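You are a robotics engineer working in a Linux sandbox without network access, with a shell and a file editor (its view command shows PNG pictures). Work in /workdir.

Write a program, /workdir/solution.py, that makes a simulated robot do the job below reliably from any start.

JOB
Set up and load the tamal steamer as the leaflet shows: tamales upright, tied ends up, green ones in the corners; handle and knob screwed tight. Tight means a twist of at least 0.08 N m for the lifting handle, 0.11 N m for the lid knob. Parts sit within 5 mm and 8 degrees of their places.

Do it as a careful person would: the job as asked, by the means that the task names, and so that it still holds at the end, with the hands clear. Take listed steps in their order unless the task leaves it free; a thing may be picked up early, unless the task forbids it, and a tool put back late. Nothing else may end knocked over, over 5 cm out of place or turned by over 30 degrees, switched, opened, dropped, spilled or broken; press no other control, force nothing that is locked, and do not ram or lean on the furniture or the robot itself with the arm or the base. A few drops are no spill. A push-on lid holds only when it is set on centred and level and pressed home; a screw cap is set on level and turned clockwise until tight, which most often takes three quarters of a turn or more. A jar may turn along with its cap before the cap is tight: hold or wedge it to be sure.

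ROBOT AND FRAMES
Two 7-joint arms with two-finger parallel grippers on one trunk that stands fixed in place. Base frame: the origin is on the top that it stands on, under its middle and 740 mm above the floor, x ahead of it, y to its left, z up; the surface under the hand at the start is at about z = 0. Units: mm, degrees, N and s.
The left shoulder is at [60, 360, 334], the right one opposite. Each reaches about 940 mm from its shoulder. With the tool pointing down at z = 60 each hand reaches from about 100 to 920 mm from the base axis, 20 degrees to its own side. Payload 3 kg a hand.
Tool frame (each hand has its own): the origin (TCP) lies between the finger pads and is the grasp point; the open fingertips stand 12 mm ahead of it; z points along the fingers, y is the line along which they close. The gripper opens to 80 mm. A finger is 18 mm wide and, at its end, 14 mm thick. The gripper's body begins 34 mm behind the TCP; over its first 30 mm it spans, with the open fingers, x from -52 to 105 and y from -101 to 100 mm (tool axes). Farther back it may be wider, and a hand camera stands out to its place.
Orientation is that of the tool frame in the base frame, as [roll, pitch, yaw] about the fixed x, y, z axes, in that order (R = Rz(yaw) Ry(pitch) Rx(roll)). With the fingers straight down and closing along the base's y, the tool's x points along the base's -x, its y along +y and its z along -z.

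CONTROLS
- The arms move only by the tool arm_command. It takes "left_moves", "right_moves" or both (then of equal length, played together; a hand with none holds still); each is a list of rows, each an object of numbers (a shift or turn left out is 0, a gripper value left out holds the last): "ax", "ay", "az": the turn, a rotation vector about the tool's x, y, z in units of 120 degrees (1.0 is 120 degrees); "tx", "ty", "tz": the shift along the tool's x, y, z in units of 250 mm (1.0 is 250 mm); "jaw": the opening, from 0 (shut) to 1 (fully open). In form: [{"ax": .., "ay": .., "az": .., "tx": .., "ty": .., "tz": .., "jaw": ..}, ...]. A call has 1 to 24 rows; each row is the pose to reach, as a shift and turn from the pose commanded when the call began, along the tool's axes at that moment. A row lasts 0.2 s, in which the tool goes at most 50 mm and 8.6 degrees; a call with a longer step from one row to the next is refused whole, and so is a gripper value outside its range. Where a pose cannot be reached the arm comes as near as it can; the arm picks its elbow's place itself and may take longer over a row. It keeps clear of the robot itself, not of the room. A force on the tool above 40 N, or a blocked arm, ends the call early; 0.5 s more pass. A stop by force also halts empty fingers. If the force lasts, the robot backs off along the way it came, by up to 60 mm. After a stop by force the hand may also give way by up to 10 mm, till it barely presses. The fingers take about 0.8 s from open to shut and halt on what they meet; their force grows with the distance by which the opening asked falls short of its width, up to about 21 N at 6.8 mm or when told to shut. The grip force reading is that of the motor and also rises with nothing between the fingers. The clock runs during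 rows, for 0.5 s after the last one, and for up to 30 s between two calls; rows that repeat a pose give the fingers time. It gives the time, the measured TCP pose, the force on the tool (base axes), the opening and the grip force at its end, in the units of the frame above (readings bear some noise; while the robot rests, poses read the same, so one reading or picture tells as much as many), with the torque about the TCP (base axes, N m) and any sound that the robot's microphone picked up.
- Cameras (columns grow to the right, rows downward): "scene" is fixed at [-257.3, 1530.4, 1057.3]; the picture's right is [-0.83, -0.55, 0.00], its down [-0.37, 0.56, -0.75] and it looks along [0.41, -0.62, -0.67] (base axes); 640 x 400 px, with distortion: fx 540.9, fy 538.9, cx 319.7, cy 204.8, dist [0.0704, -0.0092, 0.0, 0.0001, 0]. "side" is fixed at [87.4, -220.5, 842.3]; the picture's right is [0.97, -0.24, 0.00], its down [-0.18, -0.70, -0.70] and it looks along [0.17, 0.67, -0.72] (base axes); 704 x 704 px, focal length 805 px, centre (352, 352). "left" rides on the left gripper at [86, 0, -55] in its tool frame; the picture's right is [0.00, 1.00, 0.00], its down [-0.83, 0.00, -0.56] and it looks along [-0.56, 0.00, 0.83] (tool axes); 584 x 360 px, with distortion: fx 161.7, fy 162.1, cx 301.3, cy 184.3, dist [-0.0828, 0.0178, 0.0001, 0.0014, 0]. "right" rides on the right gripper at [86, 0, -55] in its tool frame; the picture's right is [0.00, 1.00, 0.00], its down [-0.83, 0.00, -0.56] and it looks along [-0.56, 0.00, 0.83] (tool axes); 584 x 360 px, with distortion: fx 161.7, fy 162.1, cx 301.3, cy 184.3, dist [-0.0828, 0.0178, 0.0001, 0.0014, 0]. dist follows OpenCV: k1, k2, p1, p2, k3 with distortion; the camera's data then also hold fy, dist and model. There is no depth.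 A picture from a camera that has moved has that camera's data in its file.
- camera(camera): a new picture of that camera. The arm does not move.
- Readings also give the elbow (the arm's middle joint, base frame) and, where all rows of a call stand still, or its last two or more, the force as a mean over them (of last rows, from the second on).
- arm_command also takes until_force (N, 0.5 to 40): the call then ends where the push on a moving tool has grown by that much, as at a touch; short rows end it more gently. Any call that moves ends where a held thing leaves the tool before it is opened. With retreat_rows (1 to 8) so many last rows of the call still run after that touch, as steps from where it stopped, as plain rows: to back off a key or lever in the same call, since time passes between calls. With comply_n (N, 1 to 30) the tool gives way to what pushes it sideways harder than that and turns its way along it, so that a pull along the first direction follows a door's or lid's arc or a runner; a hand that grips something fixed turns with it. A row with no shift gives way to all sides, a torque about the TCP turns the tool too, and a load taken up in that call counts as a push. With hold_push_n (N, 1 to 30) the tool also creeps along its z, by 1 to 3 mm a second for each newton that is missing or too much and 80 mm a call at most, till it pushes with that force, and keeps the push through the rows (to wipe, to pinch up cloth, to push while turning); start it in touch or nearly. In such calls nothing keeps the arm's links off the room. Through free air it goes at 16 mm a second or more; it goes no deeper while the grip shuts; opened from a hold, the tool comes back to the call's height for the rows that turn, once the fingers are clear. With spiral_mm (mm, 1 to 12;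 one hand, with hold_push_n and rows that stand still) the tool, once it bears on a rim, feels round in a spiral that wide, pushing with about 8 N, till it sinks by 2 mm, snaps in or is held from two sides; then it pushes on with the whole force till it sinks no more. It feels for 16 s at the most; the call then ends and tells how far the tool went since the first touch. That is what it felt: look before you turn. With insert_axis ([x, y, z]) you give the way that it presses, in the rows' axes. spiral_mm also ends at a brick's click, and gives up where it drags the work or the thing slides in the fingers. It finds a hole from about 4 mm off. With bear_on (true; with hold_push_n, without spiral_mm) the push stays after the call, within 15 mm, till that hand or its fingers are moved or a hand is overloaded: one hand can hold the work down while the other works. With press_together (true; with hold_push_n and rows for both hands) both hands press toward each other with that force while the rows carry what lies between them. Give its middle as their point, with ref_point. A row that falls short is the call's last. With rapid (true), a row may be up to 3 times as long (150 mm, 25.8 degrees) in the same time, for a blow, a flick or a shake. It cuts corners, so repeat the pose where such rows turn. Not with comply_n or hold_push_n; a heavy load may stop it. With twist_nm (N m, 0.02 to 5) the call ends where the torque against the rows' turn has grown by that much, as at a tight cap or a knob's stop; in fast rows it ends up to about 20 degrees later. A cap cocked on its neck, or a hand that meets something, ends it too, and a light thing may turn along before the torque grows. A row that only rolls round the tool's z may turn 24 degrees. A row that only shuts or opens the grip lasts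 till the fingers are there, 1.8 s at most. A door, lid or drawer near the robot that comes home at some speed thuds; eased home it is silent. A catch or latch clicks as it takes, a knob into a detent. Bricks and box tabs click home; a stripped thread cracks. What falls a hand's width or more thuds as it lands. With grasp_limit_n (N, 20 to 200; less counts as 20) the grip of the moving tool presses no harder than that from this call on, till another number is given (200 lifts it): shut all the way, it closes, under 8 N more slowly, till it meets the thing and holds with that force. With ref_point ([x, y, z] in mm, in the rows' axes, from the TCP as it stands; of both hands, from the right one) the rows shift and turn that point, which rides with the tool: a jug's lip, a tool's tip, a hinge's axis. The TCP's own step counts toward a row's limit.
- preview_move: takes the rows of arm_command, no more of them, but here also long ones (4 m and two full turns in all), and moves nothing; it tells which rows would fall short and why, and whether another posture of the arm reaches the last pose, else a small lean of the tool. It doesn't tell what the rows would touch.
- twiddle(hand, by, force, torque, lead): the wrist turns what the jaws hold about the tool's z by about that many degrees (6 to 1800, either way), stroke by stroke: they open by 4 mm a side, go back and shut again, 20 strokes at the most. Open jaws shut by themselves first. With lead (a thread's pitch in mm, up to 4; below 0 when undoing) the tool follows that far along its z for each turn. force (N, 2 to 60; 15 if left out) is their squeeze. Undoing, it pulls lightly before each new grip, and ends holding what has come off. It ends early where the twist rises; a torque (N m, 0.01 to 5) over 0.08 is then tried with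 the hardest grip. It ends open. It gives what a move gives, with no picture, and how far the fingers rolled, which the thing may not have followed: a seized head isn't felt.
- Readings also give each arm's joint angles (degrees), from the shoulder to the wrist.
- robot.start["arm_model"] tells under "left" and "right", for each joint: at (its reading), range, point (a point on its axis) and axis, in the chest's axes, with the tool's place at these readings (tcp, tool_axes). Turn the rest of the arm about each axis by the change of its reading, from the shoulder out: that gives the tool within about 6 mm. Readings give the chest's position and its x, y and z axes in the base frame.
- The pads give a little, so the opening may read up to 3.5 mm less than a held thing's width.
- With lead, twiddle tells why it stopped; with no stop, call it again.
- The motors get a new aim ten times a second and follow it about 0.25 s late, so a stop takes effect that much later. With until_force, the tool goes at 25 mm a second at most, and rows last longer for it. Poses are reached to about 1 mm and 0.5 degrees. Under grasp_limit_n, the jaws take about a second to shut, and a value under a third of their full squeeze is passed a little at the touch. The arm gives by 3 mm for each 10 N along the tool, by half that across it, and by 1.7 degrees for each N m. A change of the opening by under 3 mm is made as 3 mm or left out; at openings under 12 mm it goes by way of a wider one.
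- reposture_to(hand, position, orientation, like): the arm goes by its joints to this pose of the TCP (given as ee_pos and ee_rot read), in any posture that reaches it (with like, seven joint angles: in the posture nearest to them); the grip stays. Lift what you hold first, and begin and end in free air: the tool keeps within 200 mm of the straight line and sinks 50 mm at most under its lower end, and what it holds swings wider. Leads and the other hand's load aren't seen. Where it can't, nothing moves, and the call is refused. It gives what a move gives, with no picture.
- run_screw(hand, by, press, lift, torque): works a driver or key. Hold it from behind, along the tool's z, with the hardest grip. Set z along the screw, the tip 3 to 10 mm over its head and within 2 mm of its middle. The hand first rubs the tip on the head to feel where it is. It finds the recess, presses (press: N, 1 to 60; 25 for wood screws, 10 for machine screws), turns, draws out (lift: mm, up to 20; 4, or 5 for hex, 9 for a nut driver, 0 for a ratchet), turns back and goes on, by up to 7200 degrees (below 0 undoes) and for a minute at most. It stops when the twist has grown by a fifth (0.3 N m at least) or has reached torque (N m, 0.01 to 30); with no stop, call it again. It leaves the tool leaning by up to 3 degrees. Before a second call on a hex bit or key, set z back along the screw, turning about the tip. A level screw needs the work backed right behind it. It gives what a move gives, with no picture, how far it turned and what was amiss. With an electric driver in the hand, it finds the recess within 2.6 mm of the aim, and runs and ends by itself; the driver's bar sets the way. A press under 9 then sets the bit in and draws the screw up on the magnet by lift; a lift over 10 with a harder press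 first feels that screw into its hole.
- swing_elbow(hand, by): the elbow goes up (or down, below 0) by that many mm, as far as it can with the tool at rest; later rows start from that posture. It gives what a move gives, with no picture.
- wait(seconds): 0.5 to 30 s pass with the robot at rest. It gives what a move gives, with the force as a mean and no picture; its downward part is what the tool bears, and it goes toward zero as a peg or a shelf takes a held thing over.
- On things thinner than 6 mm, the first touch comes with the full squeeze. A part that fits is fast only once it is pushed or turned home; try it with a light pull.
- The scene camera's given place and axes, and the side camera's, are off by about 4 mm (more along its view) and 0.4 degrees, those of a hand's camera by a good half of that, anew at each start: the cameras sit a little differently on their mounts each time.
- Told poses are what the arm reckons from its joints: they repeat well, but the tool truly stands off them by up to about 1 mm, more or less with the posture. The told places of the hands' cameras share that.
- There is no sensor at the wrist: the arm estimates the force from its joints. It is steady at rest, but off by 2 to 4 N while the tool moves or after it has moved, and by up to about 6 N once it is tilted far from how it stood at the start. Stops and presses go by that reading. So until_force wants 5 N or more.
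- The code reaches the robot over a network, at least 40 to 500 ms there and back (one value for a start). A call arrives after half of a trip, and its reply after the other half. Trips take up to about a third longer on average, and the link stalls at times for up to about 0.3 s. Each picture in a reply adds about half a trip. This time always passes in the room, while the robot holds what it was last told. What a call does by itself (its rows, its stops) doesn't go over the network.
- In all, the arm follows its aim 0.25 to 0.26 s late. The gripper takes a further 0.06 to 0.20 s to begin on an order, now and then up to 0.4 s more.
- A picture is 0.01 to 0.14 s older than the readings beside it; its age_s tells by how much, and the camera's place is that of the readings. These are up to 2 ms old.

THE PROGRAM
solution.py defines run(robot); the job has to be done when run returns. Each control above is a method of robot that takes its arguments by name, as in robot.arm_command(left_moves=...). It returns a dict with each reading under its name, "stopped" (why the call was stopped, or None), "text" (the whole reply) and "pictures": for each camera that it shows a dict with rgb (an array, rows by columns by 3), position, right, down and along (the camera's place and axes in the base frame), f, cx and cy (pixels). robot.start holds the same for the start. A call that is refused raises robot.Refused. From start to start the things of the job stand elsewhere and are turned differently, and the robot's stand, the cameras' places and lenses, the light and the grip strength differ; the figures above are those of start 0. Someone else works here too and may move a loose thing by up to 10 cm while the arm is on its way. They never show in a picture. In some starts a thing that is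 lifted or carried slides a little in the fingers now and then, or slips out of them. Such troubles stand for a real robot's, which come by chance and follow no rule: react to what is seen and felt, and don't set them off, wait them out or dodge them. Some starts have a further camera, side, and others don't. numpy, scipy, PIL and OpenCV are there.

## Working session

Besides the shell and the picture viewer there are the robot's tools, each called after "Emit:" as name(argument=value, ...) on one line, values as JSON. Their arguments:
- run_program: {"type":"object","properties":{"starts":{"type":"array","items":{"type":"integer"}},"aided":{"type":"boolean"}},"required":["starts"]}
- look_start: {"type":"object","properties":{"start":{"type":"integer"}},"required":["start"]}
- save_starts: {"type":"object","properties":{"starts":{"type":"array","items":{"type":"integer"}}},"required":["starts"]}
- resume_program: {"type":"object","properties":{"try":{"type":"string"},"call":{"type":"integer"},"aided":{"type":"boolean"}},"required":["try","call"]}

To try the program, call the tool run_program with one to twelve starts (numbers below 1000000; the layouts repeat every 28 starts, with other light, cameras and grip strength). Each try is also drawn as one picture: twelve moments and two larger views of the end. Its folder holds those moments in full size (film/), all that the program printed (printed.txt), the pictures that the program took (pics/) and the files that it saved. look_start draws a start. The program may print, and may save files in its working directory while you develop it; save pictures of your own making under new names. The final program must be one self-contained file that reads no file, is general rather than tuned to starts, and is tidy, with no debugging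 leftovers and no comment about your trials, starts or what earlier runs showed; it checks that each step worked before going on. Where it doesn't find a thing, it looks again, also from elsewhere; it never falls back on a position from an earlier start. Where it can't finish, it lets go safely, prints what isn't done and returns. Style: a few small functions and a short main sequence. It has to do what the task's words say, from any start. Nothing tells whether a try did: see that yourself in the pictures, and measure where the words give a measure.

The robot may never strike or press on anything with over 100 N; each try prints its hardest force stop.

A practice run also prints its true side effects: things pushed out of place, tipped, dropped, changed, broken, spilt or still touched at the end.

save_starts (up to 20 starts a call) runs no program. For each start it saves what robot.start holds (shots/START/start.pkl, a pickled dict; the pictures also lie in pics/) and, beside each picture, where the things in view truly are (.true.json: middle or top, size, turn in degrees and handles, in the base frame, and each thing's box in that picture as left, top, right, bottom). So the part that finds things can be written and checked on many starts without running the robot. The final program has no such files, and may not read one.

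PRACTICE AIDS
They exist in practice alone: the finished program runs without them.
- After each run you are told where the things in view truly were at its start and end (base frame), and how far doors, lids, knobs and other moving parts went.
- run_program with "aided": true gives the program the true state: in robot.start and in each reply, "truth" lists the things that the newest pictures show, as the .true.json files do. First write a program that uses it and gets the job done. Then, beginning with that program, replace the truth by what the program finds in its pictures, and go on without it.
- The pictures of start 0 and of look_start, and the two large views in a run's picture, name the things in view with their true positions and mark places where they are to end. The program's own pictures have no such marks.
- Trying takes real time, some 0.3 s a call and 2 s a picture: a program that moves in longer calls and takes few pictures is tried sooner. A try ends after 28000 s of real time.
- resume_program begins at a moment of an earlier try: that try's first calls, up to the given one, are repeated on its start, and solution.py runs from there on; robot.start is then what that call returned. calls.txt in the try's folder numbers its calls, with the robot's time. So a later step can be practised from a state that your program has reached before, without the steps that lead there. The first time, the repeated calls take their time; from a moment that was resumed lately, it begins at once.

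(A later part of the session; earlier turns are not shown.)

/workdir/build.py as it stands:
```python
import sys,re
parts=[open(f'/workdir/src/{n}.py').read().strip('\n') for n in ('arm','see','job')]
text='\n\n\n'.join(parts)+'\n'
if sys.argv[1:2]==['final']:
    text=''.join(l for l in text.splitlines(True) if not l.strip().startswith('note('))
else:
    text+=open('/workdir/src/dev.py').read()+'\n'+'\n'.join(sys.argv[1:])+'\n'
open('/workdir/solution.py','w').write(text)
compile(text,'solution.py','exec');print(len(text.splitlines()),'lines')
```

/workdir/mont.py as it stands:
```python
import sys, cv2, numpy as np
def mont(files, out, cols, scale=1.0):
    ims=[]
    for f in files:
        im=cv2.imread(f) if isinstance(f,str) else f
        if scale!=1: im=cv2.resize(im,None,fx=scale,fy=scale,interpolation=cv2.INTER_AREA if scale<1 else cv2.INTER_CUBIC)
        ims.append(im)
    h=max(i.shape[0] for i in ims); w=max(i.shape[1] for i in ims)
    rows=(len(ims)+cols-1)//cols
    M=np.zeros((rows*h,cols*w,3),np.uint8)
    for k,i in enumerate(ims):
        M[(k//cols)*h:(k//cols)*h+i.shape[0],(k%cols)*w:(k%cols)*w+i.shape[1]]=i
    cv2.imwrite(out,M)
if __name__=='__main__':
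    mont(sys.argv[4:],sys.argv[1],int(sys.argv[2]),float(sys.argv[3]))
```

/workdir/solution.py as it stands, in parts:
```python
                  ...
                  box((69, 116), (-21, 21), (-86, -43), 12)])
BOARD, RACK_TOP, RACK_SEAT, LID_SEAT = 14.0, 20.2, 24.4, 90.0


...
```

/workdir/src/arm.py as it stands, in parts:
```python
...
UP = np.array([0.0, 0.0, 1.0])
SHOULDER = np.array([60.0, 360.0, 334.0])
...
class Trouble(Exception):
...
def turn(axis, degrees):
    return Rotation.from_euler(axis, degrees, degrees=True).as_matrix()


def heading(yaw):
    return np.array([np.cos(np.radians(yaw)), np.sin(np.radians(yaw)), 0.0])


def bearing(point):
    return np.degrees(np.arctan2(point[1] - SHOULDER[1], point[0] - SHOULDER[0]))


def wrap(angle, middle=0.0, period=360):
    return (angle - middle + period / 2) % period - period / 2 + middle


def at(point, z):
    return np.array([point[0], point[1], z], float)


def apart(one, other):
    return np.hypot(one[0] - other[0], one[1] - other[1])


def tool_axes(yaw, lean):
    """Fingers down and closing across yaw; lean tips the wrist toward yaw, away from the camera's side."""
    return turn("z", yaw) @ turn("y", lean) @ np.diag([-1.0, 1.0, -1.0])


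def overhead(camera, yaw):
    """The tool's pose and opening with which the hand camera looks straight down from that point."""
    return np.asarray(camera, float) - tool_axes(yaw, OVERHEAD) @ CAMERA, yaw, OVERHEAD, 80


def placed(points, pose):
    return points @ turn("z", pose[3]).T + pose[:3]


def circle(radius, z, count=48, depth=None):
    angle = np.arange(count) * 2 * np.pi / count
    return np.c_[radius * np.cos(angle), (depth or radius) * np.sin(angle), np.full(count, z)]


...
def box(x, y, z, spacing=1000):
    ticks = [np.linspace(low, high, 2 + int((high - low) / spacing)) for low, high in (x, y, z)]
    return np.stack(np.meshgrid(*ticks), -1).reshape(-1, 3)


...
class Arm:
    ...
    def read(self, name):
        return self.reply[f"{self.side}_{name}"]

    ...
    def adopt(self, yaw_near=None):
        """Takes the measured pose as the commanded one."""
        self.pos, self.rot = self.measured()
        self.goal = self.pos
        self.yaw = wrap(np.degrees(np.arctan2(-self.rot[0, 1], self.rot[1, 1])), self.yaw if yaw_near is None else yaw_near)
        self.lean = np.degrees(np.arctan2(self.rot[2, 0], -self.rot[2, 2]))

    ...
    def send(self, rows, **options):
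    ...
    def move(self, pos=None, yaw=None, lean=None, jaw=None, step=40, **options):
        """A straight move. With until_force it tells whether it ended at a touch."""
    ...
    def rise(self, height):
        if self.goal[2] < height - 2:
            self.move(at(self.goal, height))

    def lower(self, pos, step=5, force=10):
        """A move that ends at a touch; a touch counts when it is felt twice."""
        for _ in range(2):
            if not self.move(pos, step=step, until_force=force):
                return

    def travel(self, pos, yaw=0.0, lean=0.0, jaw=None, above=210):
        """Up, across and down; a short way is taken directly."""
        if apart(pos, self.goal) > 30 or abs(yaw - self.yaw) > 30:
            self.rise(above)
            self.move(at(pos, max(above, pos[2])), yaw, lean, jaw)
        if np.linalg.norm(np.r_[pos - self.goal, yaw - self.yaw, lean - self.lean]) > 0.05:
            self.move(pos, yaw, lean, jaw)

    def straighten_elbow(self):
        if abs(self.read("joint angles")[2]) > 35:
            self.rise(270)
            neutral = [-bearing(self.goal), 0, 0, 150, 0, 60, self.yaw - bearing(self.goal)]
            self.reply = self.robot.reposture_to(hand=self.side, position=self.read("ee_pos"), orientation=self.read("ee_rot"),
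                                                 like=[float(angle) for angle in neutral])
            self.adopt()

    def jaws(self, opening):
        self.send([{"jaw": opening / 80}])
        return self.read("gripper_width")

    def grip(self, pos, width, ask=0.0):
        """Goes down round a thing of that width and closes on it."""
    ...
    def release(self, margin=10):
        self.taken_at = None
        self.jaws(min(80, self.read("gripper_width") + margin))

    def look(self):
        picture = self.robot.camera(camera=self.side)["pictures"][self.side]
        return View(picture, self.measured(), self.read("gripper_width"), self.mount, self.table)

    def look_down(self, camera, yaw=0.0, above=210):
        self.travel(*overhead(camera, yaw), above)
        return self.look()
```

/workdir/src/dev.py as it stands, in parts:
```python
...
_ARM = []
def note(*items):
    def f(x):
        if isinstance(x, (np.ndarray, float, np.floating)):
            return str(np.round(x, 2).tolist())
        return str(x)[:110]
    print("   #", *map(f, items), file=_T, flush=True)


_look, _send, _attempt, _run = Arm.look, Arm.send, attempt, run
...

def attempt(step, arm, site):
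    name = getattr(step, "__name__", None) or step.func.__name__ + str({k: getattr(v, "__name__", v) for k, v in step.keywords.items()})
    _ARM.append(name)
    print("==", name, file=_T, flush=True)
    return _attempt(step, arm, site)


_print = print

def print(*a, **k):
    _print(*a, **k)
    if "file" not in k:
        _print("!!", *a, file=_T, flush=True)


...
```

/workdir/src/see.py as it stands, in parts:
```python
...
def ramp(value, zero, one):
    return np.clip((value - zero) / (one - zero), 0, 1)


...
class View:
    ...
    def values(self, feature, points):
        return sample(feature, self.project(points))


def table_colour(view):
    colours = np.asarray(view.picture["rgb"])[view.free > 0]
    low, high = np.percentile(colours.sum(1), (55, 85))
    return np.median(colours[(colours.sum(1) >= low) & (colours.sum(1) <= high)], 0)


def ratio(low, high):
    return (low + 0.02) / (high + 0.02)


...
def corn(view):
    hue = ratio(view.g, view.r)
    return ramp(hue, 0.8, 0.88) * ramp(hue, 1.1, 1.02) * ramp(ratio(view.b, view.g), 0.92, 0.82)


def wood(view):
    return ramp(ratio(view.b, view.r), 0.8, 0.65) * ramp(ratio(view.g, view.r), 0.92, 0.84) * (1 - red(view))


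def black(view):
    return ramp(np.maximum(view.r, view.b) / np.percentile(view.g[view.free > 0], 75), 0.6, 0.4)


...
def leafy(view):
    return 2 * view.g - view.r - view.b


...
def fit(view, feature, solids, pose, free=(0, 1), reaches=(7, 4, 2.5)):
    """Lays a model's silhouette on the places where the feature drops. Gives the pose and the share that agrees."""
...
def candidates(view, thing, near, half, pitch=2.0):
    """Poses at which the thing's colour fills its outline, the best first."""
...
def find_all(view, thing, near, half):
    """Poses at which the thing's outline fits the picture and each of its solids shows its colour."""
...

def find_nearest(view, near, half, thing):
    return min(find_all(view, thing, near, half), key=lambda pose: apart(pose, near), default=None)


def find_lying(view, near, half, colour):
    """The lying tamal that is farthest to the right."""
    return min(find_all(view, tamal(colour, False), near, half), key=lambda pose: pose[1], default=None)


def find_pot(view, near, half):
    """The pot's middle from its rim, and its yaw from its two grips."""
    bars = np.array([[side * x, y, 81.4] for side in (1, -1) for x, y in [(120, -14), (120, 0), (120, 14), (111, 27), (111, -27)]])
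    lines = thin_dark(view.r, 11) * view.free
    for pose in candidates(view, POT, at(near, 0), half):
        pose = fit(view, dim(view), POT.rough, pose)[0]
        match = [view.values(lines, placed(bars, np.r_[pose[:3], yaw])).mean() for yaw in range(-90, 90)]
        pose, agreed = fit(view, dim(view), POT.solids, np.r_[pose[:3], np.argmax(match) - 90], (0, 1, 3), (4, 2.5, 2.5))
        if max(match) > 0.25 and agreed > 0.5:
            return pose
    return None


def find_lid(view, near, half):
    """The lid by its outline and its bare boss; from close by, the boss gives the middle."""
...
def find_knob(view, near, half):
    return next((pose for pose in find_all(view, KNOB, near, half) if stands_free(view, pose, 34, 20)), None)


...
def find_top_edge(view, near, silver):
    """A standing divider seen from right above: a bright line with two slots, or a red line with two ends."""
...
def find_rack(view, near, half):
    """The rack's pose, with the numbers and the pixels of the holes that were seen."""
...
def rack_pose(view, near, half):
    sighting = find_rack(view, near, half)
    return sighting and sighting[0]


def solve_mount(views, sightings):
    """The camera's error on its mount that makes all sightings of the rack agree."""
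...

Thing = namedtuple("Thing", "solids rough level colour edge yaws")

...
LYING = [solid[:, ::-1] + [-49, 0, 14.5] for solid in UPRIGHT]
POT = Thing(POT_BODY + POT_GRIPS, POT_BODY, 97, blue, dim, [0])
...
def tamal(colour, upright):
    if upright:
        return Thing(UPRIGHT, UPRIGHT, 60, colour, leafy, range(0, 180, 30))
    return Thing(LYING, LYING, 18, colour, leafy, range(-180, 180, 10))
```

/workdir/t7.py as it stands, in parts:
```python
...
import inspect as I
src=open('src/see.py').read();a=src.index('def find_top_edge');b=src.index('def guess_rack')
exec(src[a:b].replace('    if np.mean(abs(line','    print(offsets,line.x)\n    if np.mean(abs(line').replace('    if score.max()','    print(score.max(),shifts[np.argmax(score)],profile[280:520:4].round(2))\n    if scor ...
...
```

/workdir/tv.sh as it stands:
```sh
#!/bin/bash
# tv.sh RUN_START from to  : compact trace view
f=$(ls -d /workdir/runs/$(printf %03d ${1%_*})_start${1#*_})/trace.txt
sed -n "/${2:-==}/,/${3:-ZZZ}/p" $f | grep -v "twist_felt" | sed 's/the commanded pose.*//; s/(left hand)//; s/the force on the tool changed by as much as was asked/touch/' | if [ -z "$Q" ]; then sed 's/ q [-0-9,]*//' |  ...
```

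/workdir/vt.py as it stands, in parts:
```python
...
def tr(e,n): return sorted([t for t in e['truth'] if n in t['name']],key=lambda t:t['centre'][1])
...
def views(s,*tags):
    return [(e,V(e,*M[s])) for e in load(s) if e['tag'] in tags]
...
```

```bash
cd /workdir && grep "#" runs/025_start0/trace.txt | cut -c1-170; ./tv.sh 25_0 "side': -1" "side': 1" | head -20; Q=1 ./tv.sh 25_0 "== load_tamal"; echo; ./tv.sh 25_6 "== place_rack"
```

```text
   # mount [-0.85, -0.97, 4.43, 0.3, -0.24, 0.02] 0.06
   # rack in pot None [358.21, 552.0, 0.0, -11.08]
   # rack in pot [358.21, 552.56, 24.4, 70.0] [358.23, 552.26, 0.0, -11.06]
   # stroke None 0.0 [357.6, 552.4, 111.2] -102.0
   # rack [359.08, 553.82, 24.4, 69.1]
   # stroke None 0.0 [357.7, 553.0, 110.1] -102.7
   # rack [358.51, 552.75, 24.4, 68.62]
   # stroke None 0.0 [358.0, 552.4, 110.2] -102.2
   # rack [358.77, 553.03, 24.4, 68.58]
   # stroke stopped in row 3 (left hand): the torque grew by the amount asked; the commanded pose is now the measured one -0.07 [357.7, 552.8, 109.7] 36.9
   # rack [358.42, 552.81, 24.4, 71.22]
   # stroke None 0.0 [358.0, 552.6, 110.1] -102.5
   # rack [359.03, 553.38, 24.4, 71.0]
   # stroke stopped in row 15 (left hand): the torque grew by the amount asked; the commanded pose is now the measured one 0.17 [358.5, 553.7, 108.9] -135.9
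   # rack [360.05, 554.84, 24.4, 147.0]
   # rack in pot [359.98, 554.54, 24.4, 147.12] [358.28, 552.16, 0.0, -11.09]
   # plate [340.52, 700.97, 60.0, 0.16]
   # plate [340.81, 734.96, 60.0, 0.2]
   # plate [340.49, 768.5, 60.0, -0.03]
   # plate [340.44, 802.65, 60.0, -0.02]
   # spot [502.78, 201.63, 0.0, -85.65]
   # pinch 18.3 20.4 7.0
   # pinch 17.3 20.4 9.4
== place_divider{'silver': True, 'side': -1}
   look 21
   look 22
   look 23
   look 24
   # plate [340.52, 700.97, 60.0, 0.16]
260 l lower<grip n5 376.3,701.0,65.6 y0 l0 F 1.8,2.6,-1.8 T 0.02 w 24.5 0.0
261 l jaws<grip n1 376.3,700.9,65.6 y0 l0 F 1.7,2.6,-1.5 T 0.01 w 2.7 21.6
272 l lower<seat n24 388.5,582.9,94.2 y79 l0 F -0.1,1.4,2.0 T -0.07 w 2.4 20.7
274 l lower<seat n4 387.8,583.3,85.0 y79 l-0 F 0.7,1.2,1.6 T -0.18 w 2.4 21.4
275 l jaws<release n1 387.8,583.3,85.0 y79 l-0 F 0.9,1.1,2.3 T -0.18 w 9.2 0.0
   look 25
== place_divider{'silver': True, 'side': 1}
== place_divider{'silver': False, 'side': -1}
   look 28
   # plate [340.49, 768.5, 60.0, -0.03]
317 l lower<grip n5 376.4,768.1,65.5 y0 l-0 F -0.4,0.4,0.9 T -0.15 w 24.8 0.0
318 l jaws<grip n1 376.4,768.2,65.6 y0 l-0 F -0.3,0.5,0.9 T -0.18 w 2.4 21.0
330 l lower<seat n24 389.0,522.0,95.4 y-11 l0 F 0.1,1.4,1.7 T -0.22 w 2.4 21.2
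331 l lower<seat n4 389.5,522.5,85.1 y-11 l-0 F 0.8,2.3,0.9 T -0.19 w 2.4 20.9
== load_tamal{'colour': 'green', 'cell': (-45.5, -45.5), 'axis': 0}
379 l travel<look_down n12 441.0,300.4,266.2 y-0 l34 F 3.0,1.2,2.6 T -0.14 w 79.9 0.1 q -7,-2,14,129,4,87,5
   look 32
381 l travel<close_in n4 421.3,165.0,208.7 y5 l30 F -0.1,-0.2,0.9 T -0.23 w 59.8 0.0 q 2,3,21,133,13,72,21
382 l travel<close_in n3 422.4,164.9,90.6 y4 l30 F 1.0,1.1,2.0 T -0.16 w 59.8 0.1 q 3,18,20,135,9,55,21
   look 33
   # spot [502.78, 201.63, 0.0, -85.65]
385 l travel<pinch n1 421.4,165.1,55.6 y4 l30 F 2.4,-0.6,0.2 T -0.24 w 38.1 0.1 q 4,23,19,134,8,51,21
386 l lower<pinch n5 421.5,165.5,31.1 y4 l30 F 3.8,-1.3,1.2 T -0.44 w 38.1 0.1 q 4,27,18,134,7,47,21
388 l jaws<pinch n1 421.5,165.6,31.2 y4 l30 F 3.8,-1.1,1.1 T -0.45 w 20.4 7.0 q 4,27,18,134,7,47,21
   # pinch 18.3 20.4 7.0
389 l jaws<pinch n1 421.5,165.6,31.1 y4 l30 F 3.7,-1.3,1.1 T -0.44 w 36.4 0.1 q 4,27,18,134,7,47,21
390 l jaws<pinch n1 421.5,165.6,31.1 y4 l30 F 3.7,-1.0,1.2 T -0.44 w 20.4 9.4 q 4,27,18,134,7,47,21
   # pinch 17.3 20.4 9.4
392 l stand_tamal<load_tamal n4 420.9,165.9,170.1 y4 l30 F 0.9,0.2,0.9 T -0.18 w 17.0 0.1 q 2,7,21,135,12,66,20 stopped in row 4 : the held thing left the tool; 
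!! Trouble: it slipped out of the fingers
393 l jaws<release n1 421.1,165.9,170.1 y4 l30 F 0.9,0.3,0.9 T -0.17 w 26.9 0.1 q 2,7,21,135,12,66,20
394 l recover n2 421.0,165.8,235.8 y4 l30 F 0.7,-0.5,-1.8 T -0.19 w 26.9 0.0 q 2,0,20,132,14,76,20
!! Not done: a green tamal, a green tamal, a green tamal, a green tamal, a corn tamal, a corn tamal, a corn tamal, a corn tamal, the lid, the knob

== place_rack
   look 7
   # rack in pot None [354.94, 586.56, 0.0, 0.11]
   look 8
   look 9
71 l lower<grip n5 269.5,967.2,55.3 y-0 l-0 F 1.4,-0.9,-0.7 T -0.09 w 26.9 0.1
73 l jaws<grip n1 269.4,967.1,55.4 y-0 l-0 F 1.3,-0.7,-0.8 T -0.13 w 5.0 41.1
!! Trouble: it slipped out of the fingers
76 l jaws<release n1 269.1,966.8,156.6 y-0 l-0 F 0.4,0.2,0.3 T 0.1 w 10.1 0.1
77 l recover n2 269.2,966.7,234.7 y-0 l-0 F 0.7,0.4,-0.8 T -0.2 w 10.1 0.1
!! Not done: the rack, the lifting handle, a silver divider, a silver divider, a red divider, a red divider, a green tamal, a green tamal, a green tamal, a green tamal, a corn tamal, a corn 
```

```bash
cd /workdir && python3 lg.py 25_0 18 25 27 31 32 33
```

```text
(no output)
```

View /workdir/v/a.png

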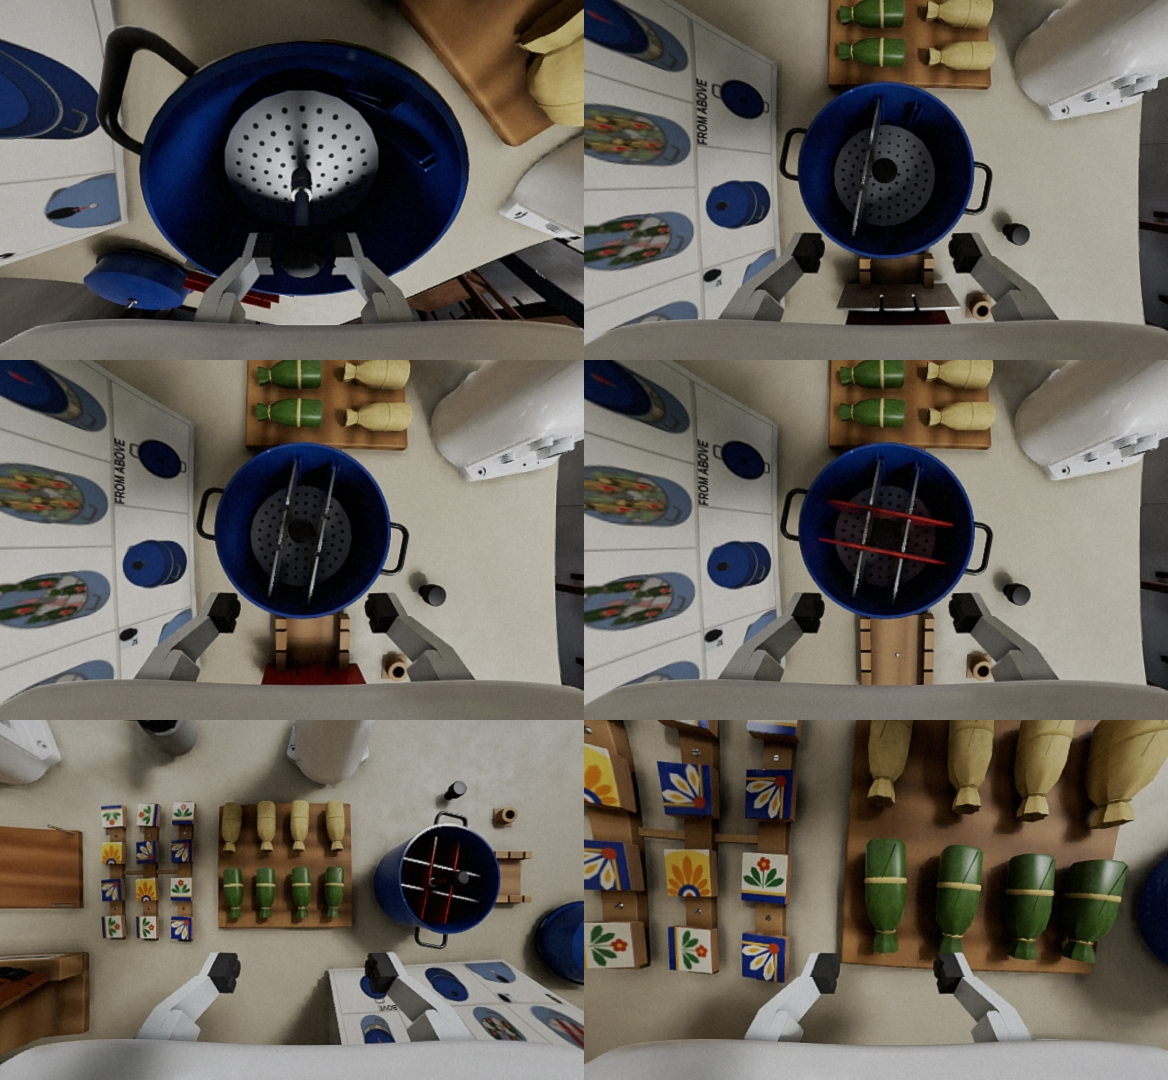

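```bash
cd /workdir && cat > t8.py <<'EOF'
from vt import *
np.set_printoptions(suppress=True,precision=1)
for s in (0,6,19,22):
    for e,v in views(s,'tamal'):
        for n,c in (('banana',green),('corn',corn)):
            th=tamal(c,False)
            for t in tr(e,n):
                if apart(t['centre'],e['pos'])>95: continue
                for z in (14,0):
                    p=find_nearest(v,np.r_[t['centre'][:2],z],60,th)
                    if p is None: print(s,n,z,None);continue
                    q,a=fit(v,leafy(v),LYING,p,(0,1,2,3),(4,2.5,2.5))
                    ring=placed(np.array([[x,y,0] for x in (-40,0,40) for y in (-30,30)]),q)
                    print(s,n,z,q[:3]-np.r_[t['centre'][:2],14],round(a,2),v.values(wood(v),ring).mean().round(2))
# corn mask in shadow
e,v=views(0,'A')[0]
cv2.imwrite('v/a.png',cv2.resize(np.vstack([np.asarray(v.picture['rgb'])[40:200,120:340,::-1],np.uint8(255*np.dstack([corn(v)]*3))[40:200,120:340]]),None,fx=3,fy=3))
EOF
python3 t8.py
```

```text
0 banana 14 [1.  1.6 0.9] 0.99 1.0
0 banana 0 [1.  1.6 0.9] 0.99 1.0
0 banana 14 [0.5 1.  1. ] 0.93 0.91
0 banana 0 [0.4 1.1 0.9] 0.91 0.93
0 banana 14 None
0 banana 0 None
0 banana 14 None
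0 banana 0 None
0 corn 14 [1.  0.9 0.6] 0.98 0.95
0 corn 0 [0.9 0.9 0.5] 0.98 0.95
6 banana 14 [ 1.1 -0.6  0.5] 1.0 1.0
6 banana 0 [ 1.1 -0.6  0.4] 1.0 1.0
6 banana 14 [ 0.7 -0.6  0. ] 0.97 1.0
6 banana 0 [ 0.6 -0.6  0. ] 0.96 1.0
6 banana 14 None
6 banana 0 None
6 banana 14 None
6 banana 0 None
6 corn 14 [ 1.  -1.2 -0.3] 1.0 1.0
6 corn 0 [ 1.  -1.1 -0.4] 1.0 1.0
6 corn 14 [ 0.6 -0.5 -1.7] 0.98 1.0
6 corn 0 [ 0.6 -0.4 -1.8] 0.98 1.0
19 banana 14 [1.2 0.7 1.3] 0.99 1.0
19 banana 0 [1.2 0.7 1.2] 0.99 1.0
19 banana 14 [ 1.5 -0.4  1.2] 1.0 0.94
19 banana 0 [ 1.5 -0.4  1.2] 1.0 0.94
19 banana 14 None
19 banana 0 None
19 banana 14 None
19 banana 0 None
19 banana 14 None
19 banana 0 None
19 corn 14 [0.6 0.5 0.2] 0.99 0.93
19 corn 0 [0.5 0.5 0. ] 1.0 0.93
22 banana 14 [-0.2  0.3  0.6] 0.97 1.0
22 banana 0 [-0.2  0.3  0.5] 0.97 1.0
22 banana 14 [-0.2 -0.4  0.8] 0.99 0.96
22 banana 0 [-0.3 -0.4  0.9] 0.98 0.95
22 banana 14 None
22 banana 0 None
22 banana 14 None
22 banana 0 None
22 corn 14 [ 0.2 -0.1  0.5] 0.99 0.99
22 corn 0 [ 0.1 -0.1  0. ] 0.98 0.99
```

View /workdir/v/a.png

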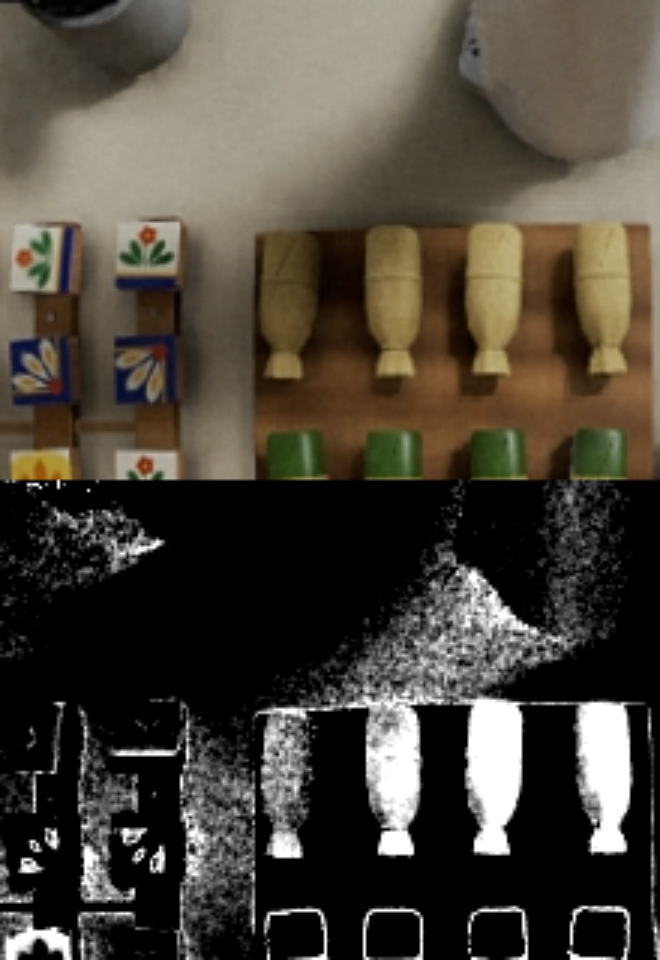

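```bash
cd /workdir && cat > t9.py <<'EOF'
from vt import *
np.set_printoptions(suppress=True,precision=2,linewidth=200)
for s in (0,6,9,12,16,19,22,30):
    for e,v in views(s,'A'):
        gr,bg=cv2.blur(v.g,(3,3)),None
        r,g,b=[cv2.blur(c,(3,3)) for c in (v.r,v.g,v.b)]
        H,S=ratio(g,r),ratio(b,g)
        def st(P):
            h,sv=v.values(H,P).ravel(),v.values(S,P).ravel();return 'g/r %.2f-%.2f b/g %.2f-%.2f'%(*np.percentile(h,(3,97)),*np.percentile(sv,(3,97)))
        C=tr(e,'corn');ps=[np.r_[t['centre'][:2],14,t['yaw']+90] for t in C]
        body=np.vstack([placed(box((-42,15),(-11,11),(27,27),3),p) for p in ps])
        board=np.vstack([placed(box((-40,40),(33,36),(0,0),3),p) for p in ps[:3]])
        table=np.vstack([box((110,160),(130,240),(0,0),6),box((150,200),(480,560),(0,0),6)])
        print(s,'corn',st(body),'| board',st(board),'| table',st(table))
EOF
python3 t9.py
```

```text
0 corn g/r 0.83-0.95 b/g 0.56-0.76 | board g/r 0.43-0.73 b/g 0.43-0.67 | table g/r 0.93-1.02 b/g 0.87-1.03
6 corn g/r 0.90-0.94 b/g 0.67-0.76 | board g/r 0.67-0.72 b/g 0.63-0.67 | table g/r 0.84-0.98 b/g 0.73-0.96
9 corn g/r 0.90-0.94 b/g 0.65-0.75 | board g/r 0.64-0.76 b/g 0.50-0.72 | table g/r 0.68-1.02 b/g 0.49-1.00
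12 corn g/r 0.87-0.94 b/g 0.63-0.74 | board g/r 0.69-0.75 b/g 0.61-0.69 | table g/r 0.94-1.01 b/g 0.82-1.02
16 corn g/r 0.87-0.91 b/g 0.64-0.69 | board g/r 0.57-0.70 b/g 0.45-0.63 | table g/r 0.95-0.98 b/g 0.90-0.95
19 corn g/r 0.89-0.94 b/g 0.66-0.76 | board g/r 0.61-0.72 b/g 0.47-0.67 | table g/r 0.95-0.99 b/g 0.91-0.99
22 corn g/r 0.88-0.95 b/g 0.66-0.77 | board g/r 0.63-0.73 b/g 0.52-0.70 | table g/r 0.96-1.26 b/g 0.94-2.77
30 corn g/r 0.88-0.93 b/g 0.66-0.73 | board g/r 0.58-0.71 b/g 0.49-0.64 | table g/r 0.94-0.98 b/g 0.88-0.96
```

```bash
cd /workdir && python3 - <<'EOF'
s=open('src/see.py').read()
s=s.replace("return ramp(hue, 0.8, 0.88) * ramp(hue, 1.1, 1.02) * ramp(ratio(view.b, view.g), 0.92, 0.82)","return ramp(hue, 0.76, 0.83) * ramp(hue, 1.08, 1.0) * ramp(ratio(view.b, view.g), 0.86, 0.78)")
a=s.index('def find_nearest');b=s.index('def find_pot')
s=s[:a]+'''def find_lying(view, near, half, colour):
    """The lying tamal nearest to that place, with the height of what it lies on."""
    found = find_all(view, tamal(colour, False), near, half)
    if not found:
        return None
    pose = fit(view, leafy(view), LYING, min(found, key=partial(apart, near)), (0, 1, 2, 3), (4, 2.5, 2.5))[0]
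    return fit(view, leafy(view), LYING, np.r_[at(pose, np.clip(pose[2], 0, BOARD)), pose[3]], (0, 1, 3), (2.5,))[0]


def find_upright(view, near, half, colour):
    return min(find_all(view, tamal(colour, True), at(near, 0), half), key=partial(apart, near), default=None)


'''+s[b:]
s=s.replace('''    for pose in candidates(view, POT, at(near, 0), half):
        pose = fit''','''    for pose in [near] * (len(near) == 4) + list(candidates(view, POT, at(near, 0), half)):
        pose = fit''')
s=s.replace('''Thing = namedtuple(''','''BOARD, RACK_TOP, RACK_SEAT, LID_SEAT = 14.0, 20.2, 24.4, 90.0
Thing = namedtuple(''')
open('src/see.py','w').write(s)
EOF
cat > src/job.py <<'EOF'
# Finding, fetching and fitting

VANTAGES = [((330, 800, 400), -90), ((400, 300, 360), 0), ((290, 680, 340), 0), ((520, 220, 360), 0), ((430, 560, 400), 0),
            ((420, 880, 400), 0)]
HAND = np.vstack([box((-32, 32), (-101, 101), (-100, -34), 12), box((-52, -32), (-20, 20), (-90, -38), 12),
                  box((69, 116), (-21, 21), (-86, -43), 12)])
AROUND = [(0, 0), (1.5, 0), (-1.5, 0), (0, 1.5), (0, -1.5)]


def seek(arm, finder, level, first):
    for camera, yaw in VANTAGES[first:] + VANTAGES[:first]:
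        pose = finder(arm.look_down(camera, yaw), at(camera, level), 330)
        if pose is not None:
            return pose
    raise Trouble("it is nowhere to be seen")


def close_in(arm, finder, pose, hover):
    """Looks from the hovering pose until the thing stays where it was last seen."""
    for _ in range(4):
        arm.travel(*hover(pose))
        last, pose = pose, finder(arm.look(), pose, 110)
        note("close", pose)
        if pose is None:
            raise Trouble("it was lost from sight")
        if apart(last, pose) < 5:
            return pose
    raise Trouble("it does not stay still")


def take(arm, pos, width, yaw, lean=0.0):
    arm.travel(pos + 22 * UP, yaw, lean, jaw=width + 20)
    arm.grip(pos, width)


def seat(arm, pos, yaw, clear, slack, shifts=((0, 0),), lean=0.0, step=3):
    """Lowers what is held from `clear` above pos; where it catches, it tries again a little aside."""
    for along, across in shifts:
        aim = pos + along * heading(yaw) + across * heading(yaw + 90)
        arm.travel(aim + clear * UP, yaw, lean)
        arm.lower(aim, step, force=6)
        if arm.goal[2] < pos[2] + slack:
            return
        arm.rise(pos[2] + clear)
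    raise Trouble("it does not go into its place")


def inspect(arm, site):
    """Looks down on the pot and notes where it stands now."""
    view = arm.look_down(at(site.pot, 270 if site.lid is None else 330) + [0, 15, 0], 90)
    arm.straighten_elbow()
    pot = find_pot(view, site.pot, 110)
    note("pot", pot)
    site.pot = site.pot if pot is None else pot
    return view


def twist_felt(arm, **options):
    """The mean torque about the tool while it turns clockwise by small steps."""
    readings = []
    for _ in range(6):
        arm.send([{"az": 2 / 120}, {"az": 4 / 120}], **options)
        readings.append(arm.read("torque")[2])
    return np.mean(readings)


def stroke(arm, centre, yaw, width, feel):
    """Grips, turns clockwise under a light press and lets go. With feel, it gives the torque that stopped the turn."""
    arm.travel(centre, yaw, jaw=width + 10, above=centre[2])
    if abs(arm.jaws(0) - width) > 3.5:
        raise Trouble("the grip missed")
    stopped = arm.send([{"az": 15 * k / 120} for k in range(1, 16)], hold_push_n=12, twist_nm=0.25 if feel else 0.4)
    torque = twist_felt(arm, hold_push_n=12) if feel and stopped else 0.0
    arm.send([{"tz": -3.5 / 250}])
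    arm.release()
    torque -= twist_felt(arm) if feel and stopped else 0.0
    arm.adopt(yaw - 140)
    note("stroke", stopped, torque, arm.goal, arm.yaw)
    arm.move(centre, yaw, 0)
    return torque


def park(helper):
    helper.travel(np.array([420.0, -360.0, 380.0]), above=380)


def recover(arm):
    """Puts what is still held back where it was taken from, lets go and rises."""
    if arm.taken_at:
        pos, yaw, lean = arm.taken_at
        arm.travel(pos + 60 * UP, yaw, lean, above=235)
        arm.lower(pos + UP)
    arm.release()
    arm.rise(235)


# Rack, handle and dividers

def calibrate(arm, site):
    """Measures the table's colour and the camera's true place on the hand, with the rack's holes as a pattern."""
    rack = close_in(arm, rack_pose, seek(arm, rack_pose, RACK_TOP, 0), lambda pose: (at(pose, 105), -90, 0, 80))
    views = []
    for pose in [(at(rack, 105), -90), (at(rack, 105), 90), (at(rack, 105), 0), overhead(at(rack, 215), 0)]:
        arm.travel(*pose, above=105)
        views.append(arm.look())
    sightings = [find_rack(view, rack, 30) for view in views]
    mount, miss = solve_mount(views, sightings) if all(sightings) else (None, np.inf)
    note("mount", mount, miss)
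    if miss > 0.25:
        raise Trouble("the pictures of the rack do not agree")
    arm.mount, arm.table = mount, table_colour(views[-1])
    site.pot = seek(arm, find_pot, 0, 2)


def place_rack(arm, site):
    rack = close_in(arm, rack_pose, seek(arm, rack_pose, RACK_TOP, 0), lambda pose: (at(pose, 100), 0, 0, 40))
    take(arm, at(rack, 55), 5.2, 0)
    site.bare = rack
    seat(arm, at(site.pot, 66), 0, 80, 4, step=5)
    arm.release(16)


def rack_seated(view, site):
    site.rack = rack_pose(view, at(site.pot, RACK_SEAT), 12)
    note("rack", site.rack)
    return site.rack is not None and apart(site.rack, site.pot) < 4


def start_handle(arm, site):
    handle = close_in(arm, find_handle, seek(arm, find_handle, 0, 0), lambda pose: (at(pose, 115), 90, 0, 50))
    take(arm, at(handle, 68), 23.3, 90)
    seat(arm, at(site.rack, 109), bearing(site.rack) + 90, 18, 7, AROUND, step=2)
    stroke(arm, arm.goal, arm.yaw, 23.3, False)


def handle_started(view, site):
    head = view.values(black(view), placed(circle(8, 118), site.pot)).mean()
    note("head", head)
    return rack_seated(view, site) and head > 0.5


def tighten_handle(arm, site):
    """The handle is tight when it drags the rack round although that is pressed onto the pot's floor."""
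    centre, yaw = at(site.rack, 112), bearing(site.rack) + 90
    arm.travel(centre, yaw, jaw=40)
    for _ in range(8):
        stroke(arm, centre, yaw, 23.3, False)
        rack = rack_pose(arm.look(), site.rack, 12)
        note("rack", rack)
        if rack is not None:
            site.rack, turned = rack, abs(wrap(rack[3] - site.rack[3], 0, 180))
            if turned > 25:
                site.tight.add("handle")
                return


def place_divider(arm, site, silver, side):
    if site.stand is None:
        site.stand = close_in(arm, find_stand, seek(arm, find_stand, 0, 0), lambda pose: overhead(at(pose, 250), 0))
    plate = np.r_[placed(np.array([0, 17 * side - 68 * silver, 60.0]), site.stand), site.stand[3]]
    plate = find_top_edge(arm.look_down(at(plate, 200), plate[3]), plate, silver)
    note("plate", plate)
    if plate is None:
        raise Trouble("the divider is not in its stand")
    take(arm, at(plate, 66) + 36 * heading(plate[3]), 2.6, plate[3])
    place = divider_place(site, silver, side)
    seat(arm, at(place, 84.5) + 36 * heading(place[3]), place[3], 70, 3, AROUND)
    arm.release(7)


def divider_place(site, silver, side):
    yaw = site.pot[3] + 90 * silver
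    return np.r_[at(site.pot, 78.4) + side * 23.5 * heading(yaw + 90), yaw]


def divider_seated(view, site, silver, side):
    """Its top edge shows as a bright or red line where it belongs."""
    feature = view.g if silver else view.r - view.g
    grid = box((-70, 70), (-6, 6), (0, 0), 1.01).reshape(13, -1, 3)
    strip = view.values(feature, placed(grid, divider_place(site, silver, side)))
    ridge = strip[4:9].max(0) - np.minimum(strip[0], strip[-1])
    shares = [np.mean(half > 0.04) for half in np.array_split(ridge, 2)]
    note("ridge", np.array(shares), np.percentile(ridge, (20, 50, 80)), np.argmax(strip.mean(1)) - 6)
    return min(shares) > 0.5


# Tamales

def tuft(pose):
    return at(pose, pose[2] + 17) + 41 * heading(pose[3])


def way_to_grip(pose):
    """The tool's yaw and lean for a lying tamal: over its tuft, or over its body where the tuft points at the robot."""
    flipped = abs(wrap(pose[3] - bearing(pose))) > 100
    yaw = wrap(pose[3] + 180 * flipped, bearing(pose))
    leans = range(0 if flipped else 30, 46, 5)
    roomy = (lean for lean in leans if np.linalg.norm(tuft(pose) - 213 * tool_axes(yaw, lean)[:, 2] - SHOULDER) > 330)
    return yaw, next(roomy, 45)


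def clearance(pot, pose):
    """How near the hand comes to the pot and its grips when it takes that tamal."""
    points = tuft(pose) + HAND @ tool_axes(*way_to_grip(pose)).T
    posts = [(pot[:3], 95, 98), (pot[:3] + 98 * heading(pot[3]), 34, 85), (pot[:3] - 98 * heading(pot[3]), 34, 85)]
    return min(np.hypot(np.maximum(apart(points.T, c) - r, 0), np.maximum(points[:, 2] - top, 0)).min() for c, r, top in posts)


def pinch(arm, pos, yaw, lean):
    """Takes a tamal by its tuft, no harder than it needs."""
    arm.travel(pos + 22 * UP, yaw, lean, jaw=38)
    arm.lower(pos)
    for ask in (18.2, 17.0, 15.5, 13.5):
        width = arm.jaws(ask)
        note("pinch", ask, width, arm.read("grip_force"))
        if arm.read("grip_force") > 5.5 and width > ask + 0.5:
            arm.taken_at = (arm.goal, arm.yaw, arm.lean)
            return
        arm.jaws(36)
    raise Trouble("the grip missed")


def rake(arm, site, pose):
    """The other hand draws a lying tamal away from the pot."""
    helper, yaw = site.helper, wrap(pose[3] - 90, -90, 180)
    start = at(pose, pose[2] + 18) + np.clip(275 - pose[0], -5, 55) * heading(yaw + 90) - 33 * heading(yaw)
    arm.look_down(*VANTAGES[0])
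    try:
        helper.travel(start + 100 * UP, yaw, 20, jaw=30, above=300)
        helper.lower(start)
        helper.move(helper.goal + 60 * heading(yaw), step=5, until_force=10)
        helper.move(helper.goal - 4 * heading(yaw))
    finally:
        park(helper)


def stand_up(arm, site, pose):
    """Carries a lying tamal low over the table to the bare spot, and stands it there or lays it out for a better grip."""
    yaw, lean = way_to_grip(pose)
    flipped = abs(wrap(yaw - pose[3])) > 90
    pinch(arm, tuft(pose), yaw, lean)
    arm.move(at(arm.goal, 68), step=15)
    arm.move(at(site.spot, 68), site.spot[3] + 180 * flipped)
    if flipped:
        arm.move(at(site.spot, 18), step=8)
    else:
        arm.move(at(site.spot, 112), lean=lean - 90)
        arm.move(at(site.spot, 89.5), step=5)
    arm.release(20)
    arm.rise(140)


def next_tamal(view, near, half, colour, site):
    """An upright tamal outside the pot or else the lying one farthest to the right, and whether it is upright."""
    lying = [pose for pose in find_all(view, tamal(colour, False), near, half) if apart(pose, site.pot) > 100]
    upright = [pose for pose in find_all(view, tamal(colour, True), at(near, 0), half)
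               if apart(pose, site.pot) > 110 and all(apart(pose, other) > 45 for other in lying)]
    note("tamales", len(lying), *upright)
    if site.spot is None and lying:
        x, y, _, yaw = np.median(lying, 0)
        site.spot = np.array([x + (125 - (170 - y) * heading(yaw)[1]) / heading(yaw)[0], 170, 0, yaw - 90])
        note("spot", site.spot)
    return (upright[0], True) if upright else (min(lying, key=lambda pose: pose[1]), False) if lying else None


def upright_tamal(arm, site, colour):
    """Gives the pose of a tamal of that colour that stands on its base, and stands one up if need be."""
    for _ in range(5):
        pose, upright = seek(arm, partial(next_tamal, colour=colour, site=site), BOARD, 1)
        if not upright and clearance(site.pot, pose) < 8:
            rake(arm, site, pose)
            continue
        if not upright:
            stand_up(arm, site, close_in(arm, partial(find_lying, colour=colour), pose,
                                         lambda p: (tuft(p) + 60 * UP, *way_to_grip(p), 60)))
            pose = site.spot
        arm.travel(at(pose, 140), wrap(pose[3], -60, 180), 30, jaw=60, above=140 if not upright else 210)
        found = find_upright(arm.look(), pose, 40, colour)
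        note("standing", found)
        if found is not None:
            return np.r_[found[:3], arm.yaw]
    raise Trouble("no tamal could be stood up")


def load_tamal(arm, site, colour, cell, axis):
    pose = upright_tamal(arm, site, colour)
    pinch(arm, at(pose, pose[2] + 90), pose[3], 30)
    place = placed(np.array([*cell, RACK_SEAT + 91.5]), site.pot)
    yaw = wrap(site.pot[3] + axis, bearing(place), 180)
    arm.move(at(arm.goal, 150), step=15)
    arm.move(at(site.pot, 150) + (at(pose, 0) - at(site.pot, 0)) * min(1, 190 / apart(pose, site.pot)))
    arm.travel(at(place, 228), yaw, 30, above=228)
    seat(arm, place, yaw, 112, 4, [(0, 0), (2, 0), (-2, 0)], 30, step=5)
    arm.release(10)


def tamal_loaded(view, site, colour, cell, axis):
    top = placed(circle(6, RACK_SEAT + 96) + [*cell, 0], site.pot)
    note("tuft", view.values(colour(view), top).mean())
    return view.values(colour(view), top).mean() > 0.5


# Lid and knob

def place_lid(arm, site):
    lid = close_in(arm, find_lid, seek(arm, find_lid, 0, 0), lambda pose: (at(pose, 125), 0, 0, 60))
    take(arm, at(lid, 71.5), 5.2, 0)
    seat(arm, at(site.pot, 160), 0, 50, 4, AROUND)
    arm.release(16)
    site.lid = at(site.pot, LID_SEAT)


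def lid_seated(view, site):
    site.lid = find_lid(view, at(site.pot, LID_SEAT), 30)
    note("lid", site.lid)
    return site.lid is not None and apart(site.lid, site.pot) < 4


def start_knob(arm, site):
    knob = seek(arm, find_knob, 0, 2)
    if apart(knob, SHOULDER) < 300:
        knob = close_in(arm, find_knob, knob, lambda pose: (at(pose, 85), bearing(pose) + 20, 25, 70))
        take(arm, at(knob, 24), 32.5, arm.yaw, 25)
        seat(arm, at(site.bare, 24), arm.yaw, 25, 3, lean=25)
        arm.release(16)
        knob = at(site.bare, 0)
    knob = close_in(arm, find_knob, knob, lambda pose: (at(pose, 75), 90, 0, 70))
    take(arm, at(knob, 24), 32.5, 90)
    seat(arm, at(site.lid, 171), bearing(site.lid) + 90, 20, 8, AROUND, step=2)
    stroke(arm, arm.goal, arm.yaw, 32.5, False)


def knob_started(view, site):
    site.knob = find_knob(view, at(site.pot, LID_SEAT + 59), 20)
    note("knob", site.knob)
    return site.knob is not None and apart(site.knob, site.pot) < 5


def tighten_knob(arm, site):
    centre, yaw = at(site.knob, 173.5), bearing(site.knob) + 90
    arm.travel(centre, yaw, jaw=50)
    if any(stroke(arm, centre, yaw, 32.5, True) > 0.16 for _ in range(8)):
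        site.tight.add("knob")


# The sequence

def step(name, act, check, **details):
    return name, partial(act, **details), partial(check, **details)


STEPS = [step("finding the pot", calibrate, lambda view, site: True),
         step("the rack", place_rack, rack_seated),
         step("the lifting handle", start_handle, handle_started),
         step("tightening the handle", tighten_handle, lambda view, site: handle_started(view, site) and "handle" in site.tight),
         *[step(f"a {name} divider", place_divider, divider_seated, silver=name == "silver", side=side)
           for name in ("silver", "red") for side in (-1, 1)],
         *[step("a green tamal", load_tamal, tamal_loaded, colour=green, cell=(x, y), axis=0) for y in (45.5, -45.5) for x in (-45.5, 45.5)],
         *[step("a corn tamal", load_tamal, tamal_loaded, colour=corn, cell=48 * heading(axis)[:2], axis=axis) for axis in (180, 90, -90, 0)],
         step("the lid", place_lid, lid_seated),
         step("the knob", start_knob, knob_started),
         step("tightening the knob", tighten_knob, lambda view, site: knob_started(view, site) and "knob" in site.tight)]


def attempt(arm, site, name, act, check):
    """Does a step and looks whether it worked, up to four times."""
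    for _ in range(4):
        try:
            try:
                act(arm, site)
            except Trouble as trouble:
                print(f"Trouble with {name}: {trouble}.")
                recover(arm)
            if site.pot is not None and check(inspect(arm, site), site):
                return True
        except Trouble as trouble:
            print(f"Trouble after {name}: {trouble}.")
    return False


def run(robot):
    arm = Arm(robot, "left")
    site = SimpleNamespace(helper=Arm(robot, "right"), pot=None, stand=None, spot=None, lid=None, tight=set())
    park(site.helper)
    for number, details in enumerate(STEPS):
        if not attempt(arm, site, *details):
            print("Not done:", ", ".join(name for name, *_ in STEPS[number:]))
            return
    print("The steamer is set up and loaded.")
EOF
python3 - <<'EOF'
d=open('/workdir/src/dev.py').read()
a=d.index('def attempt(step');b=d.index('_print = print')
d=d[:a]+'''def attempt(arm, site, name, act, check):
    _ARM.append(name)
    print("==", name, {k: getattr(v, "__name__", v) for k, v in act.keywords.items()}, file=_T, flush=True)
    return _attempt(arm, site, name, act, check)


'''+d[b:]
d=d.replace('''        _print("!!", *a, file=_T, flush=True)''','''        _print("!!", *a, file=_T, flush=True)
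        pickle.dump(_LOG, open("log.pkl", "wb"))''')
open('/workdir/src/dev.py','w').write(d)
EOF
python3 build.py
```

```text
1019 lines
```

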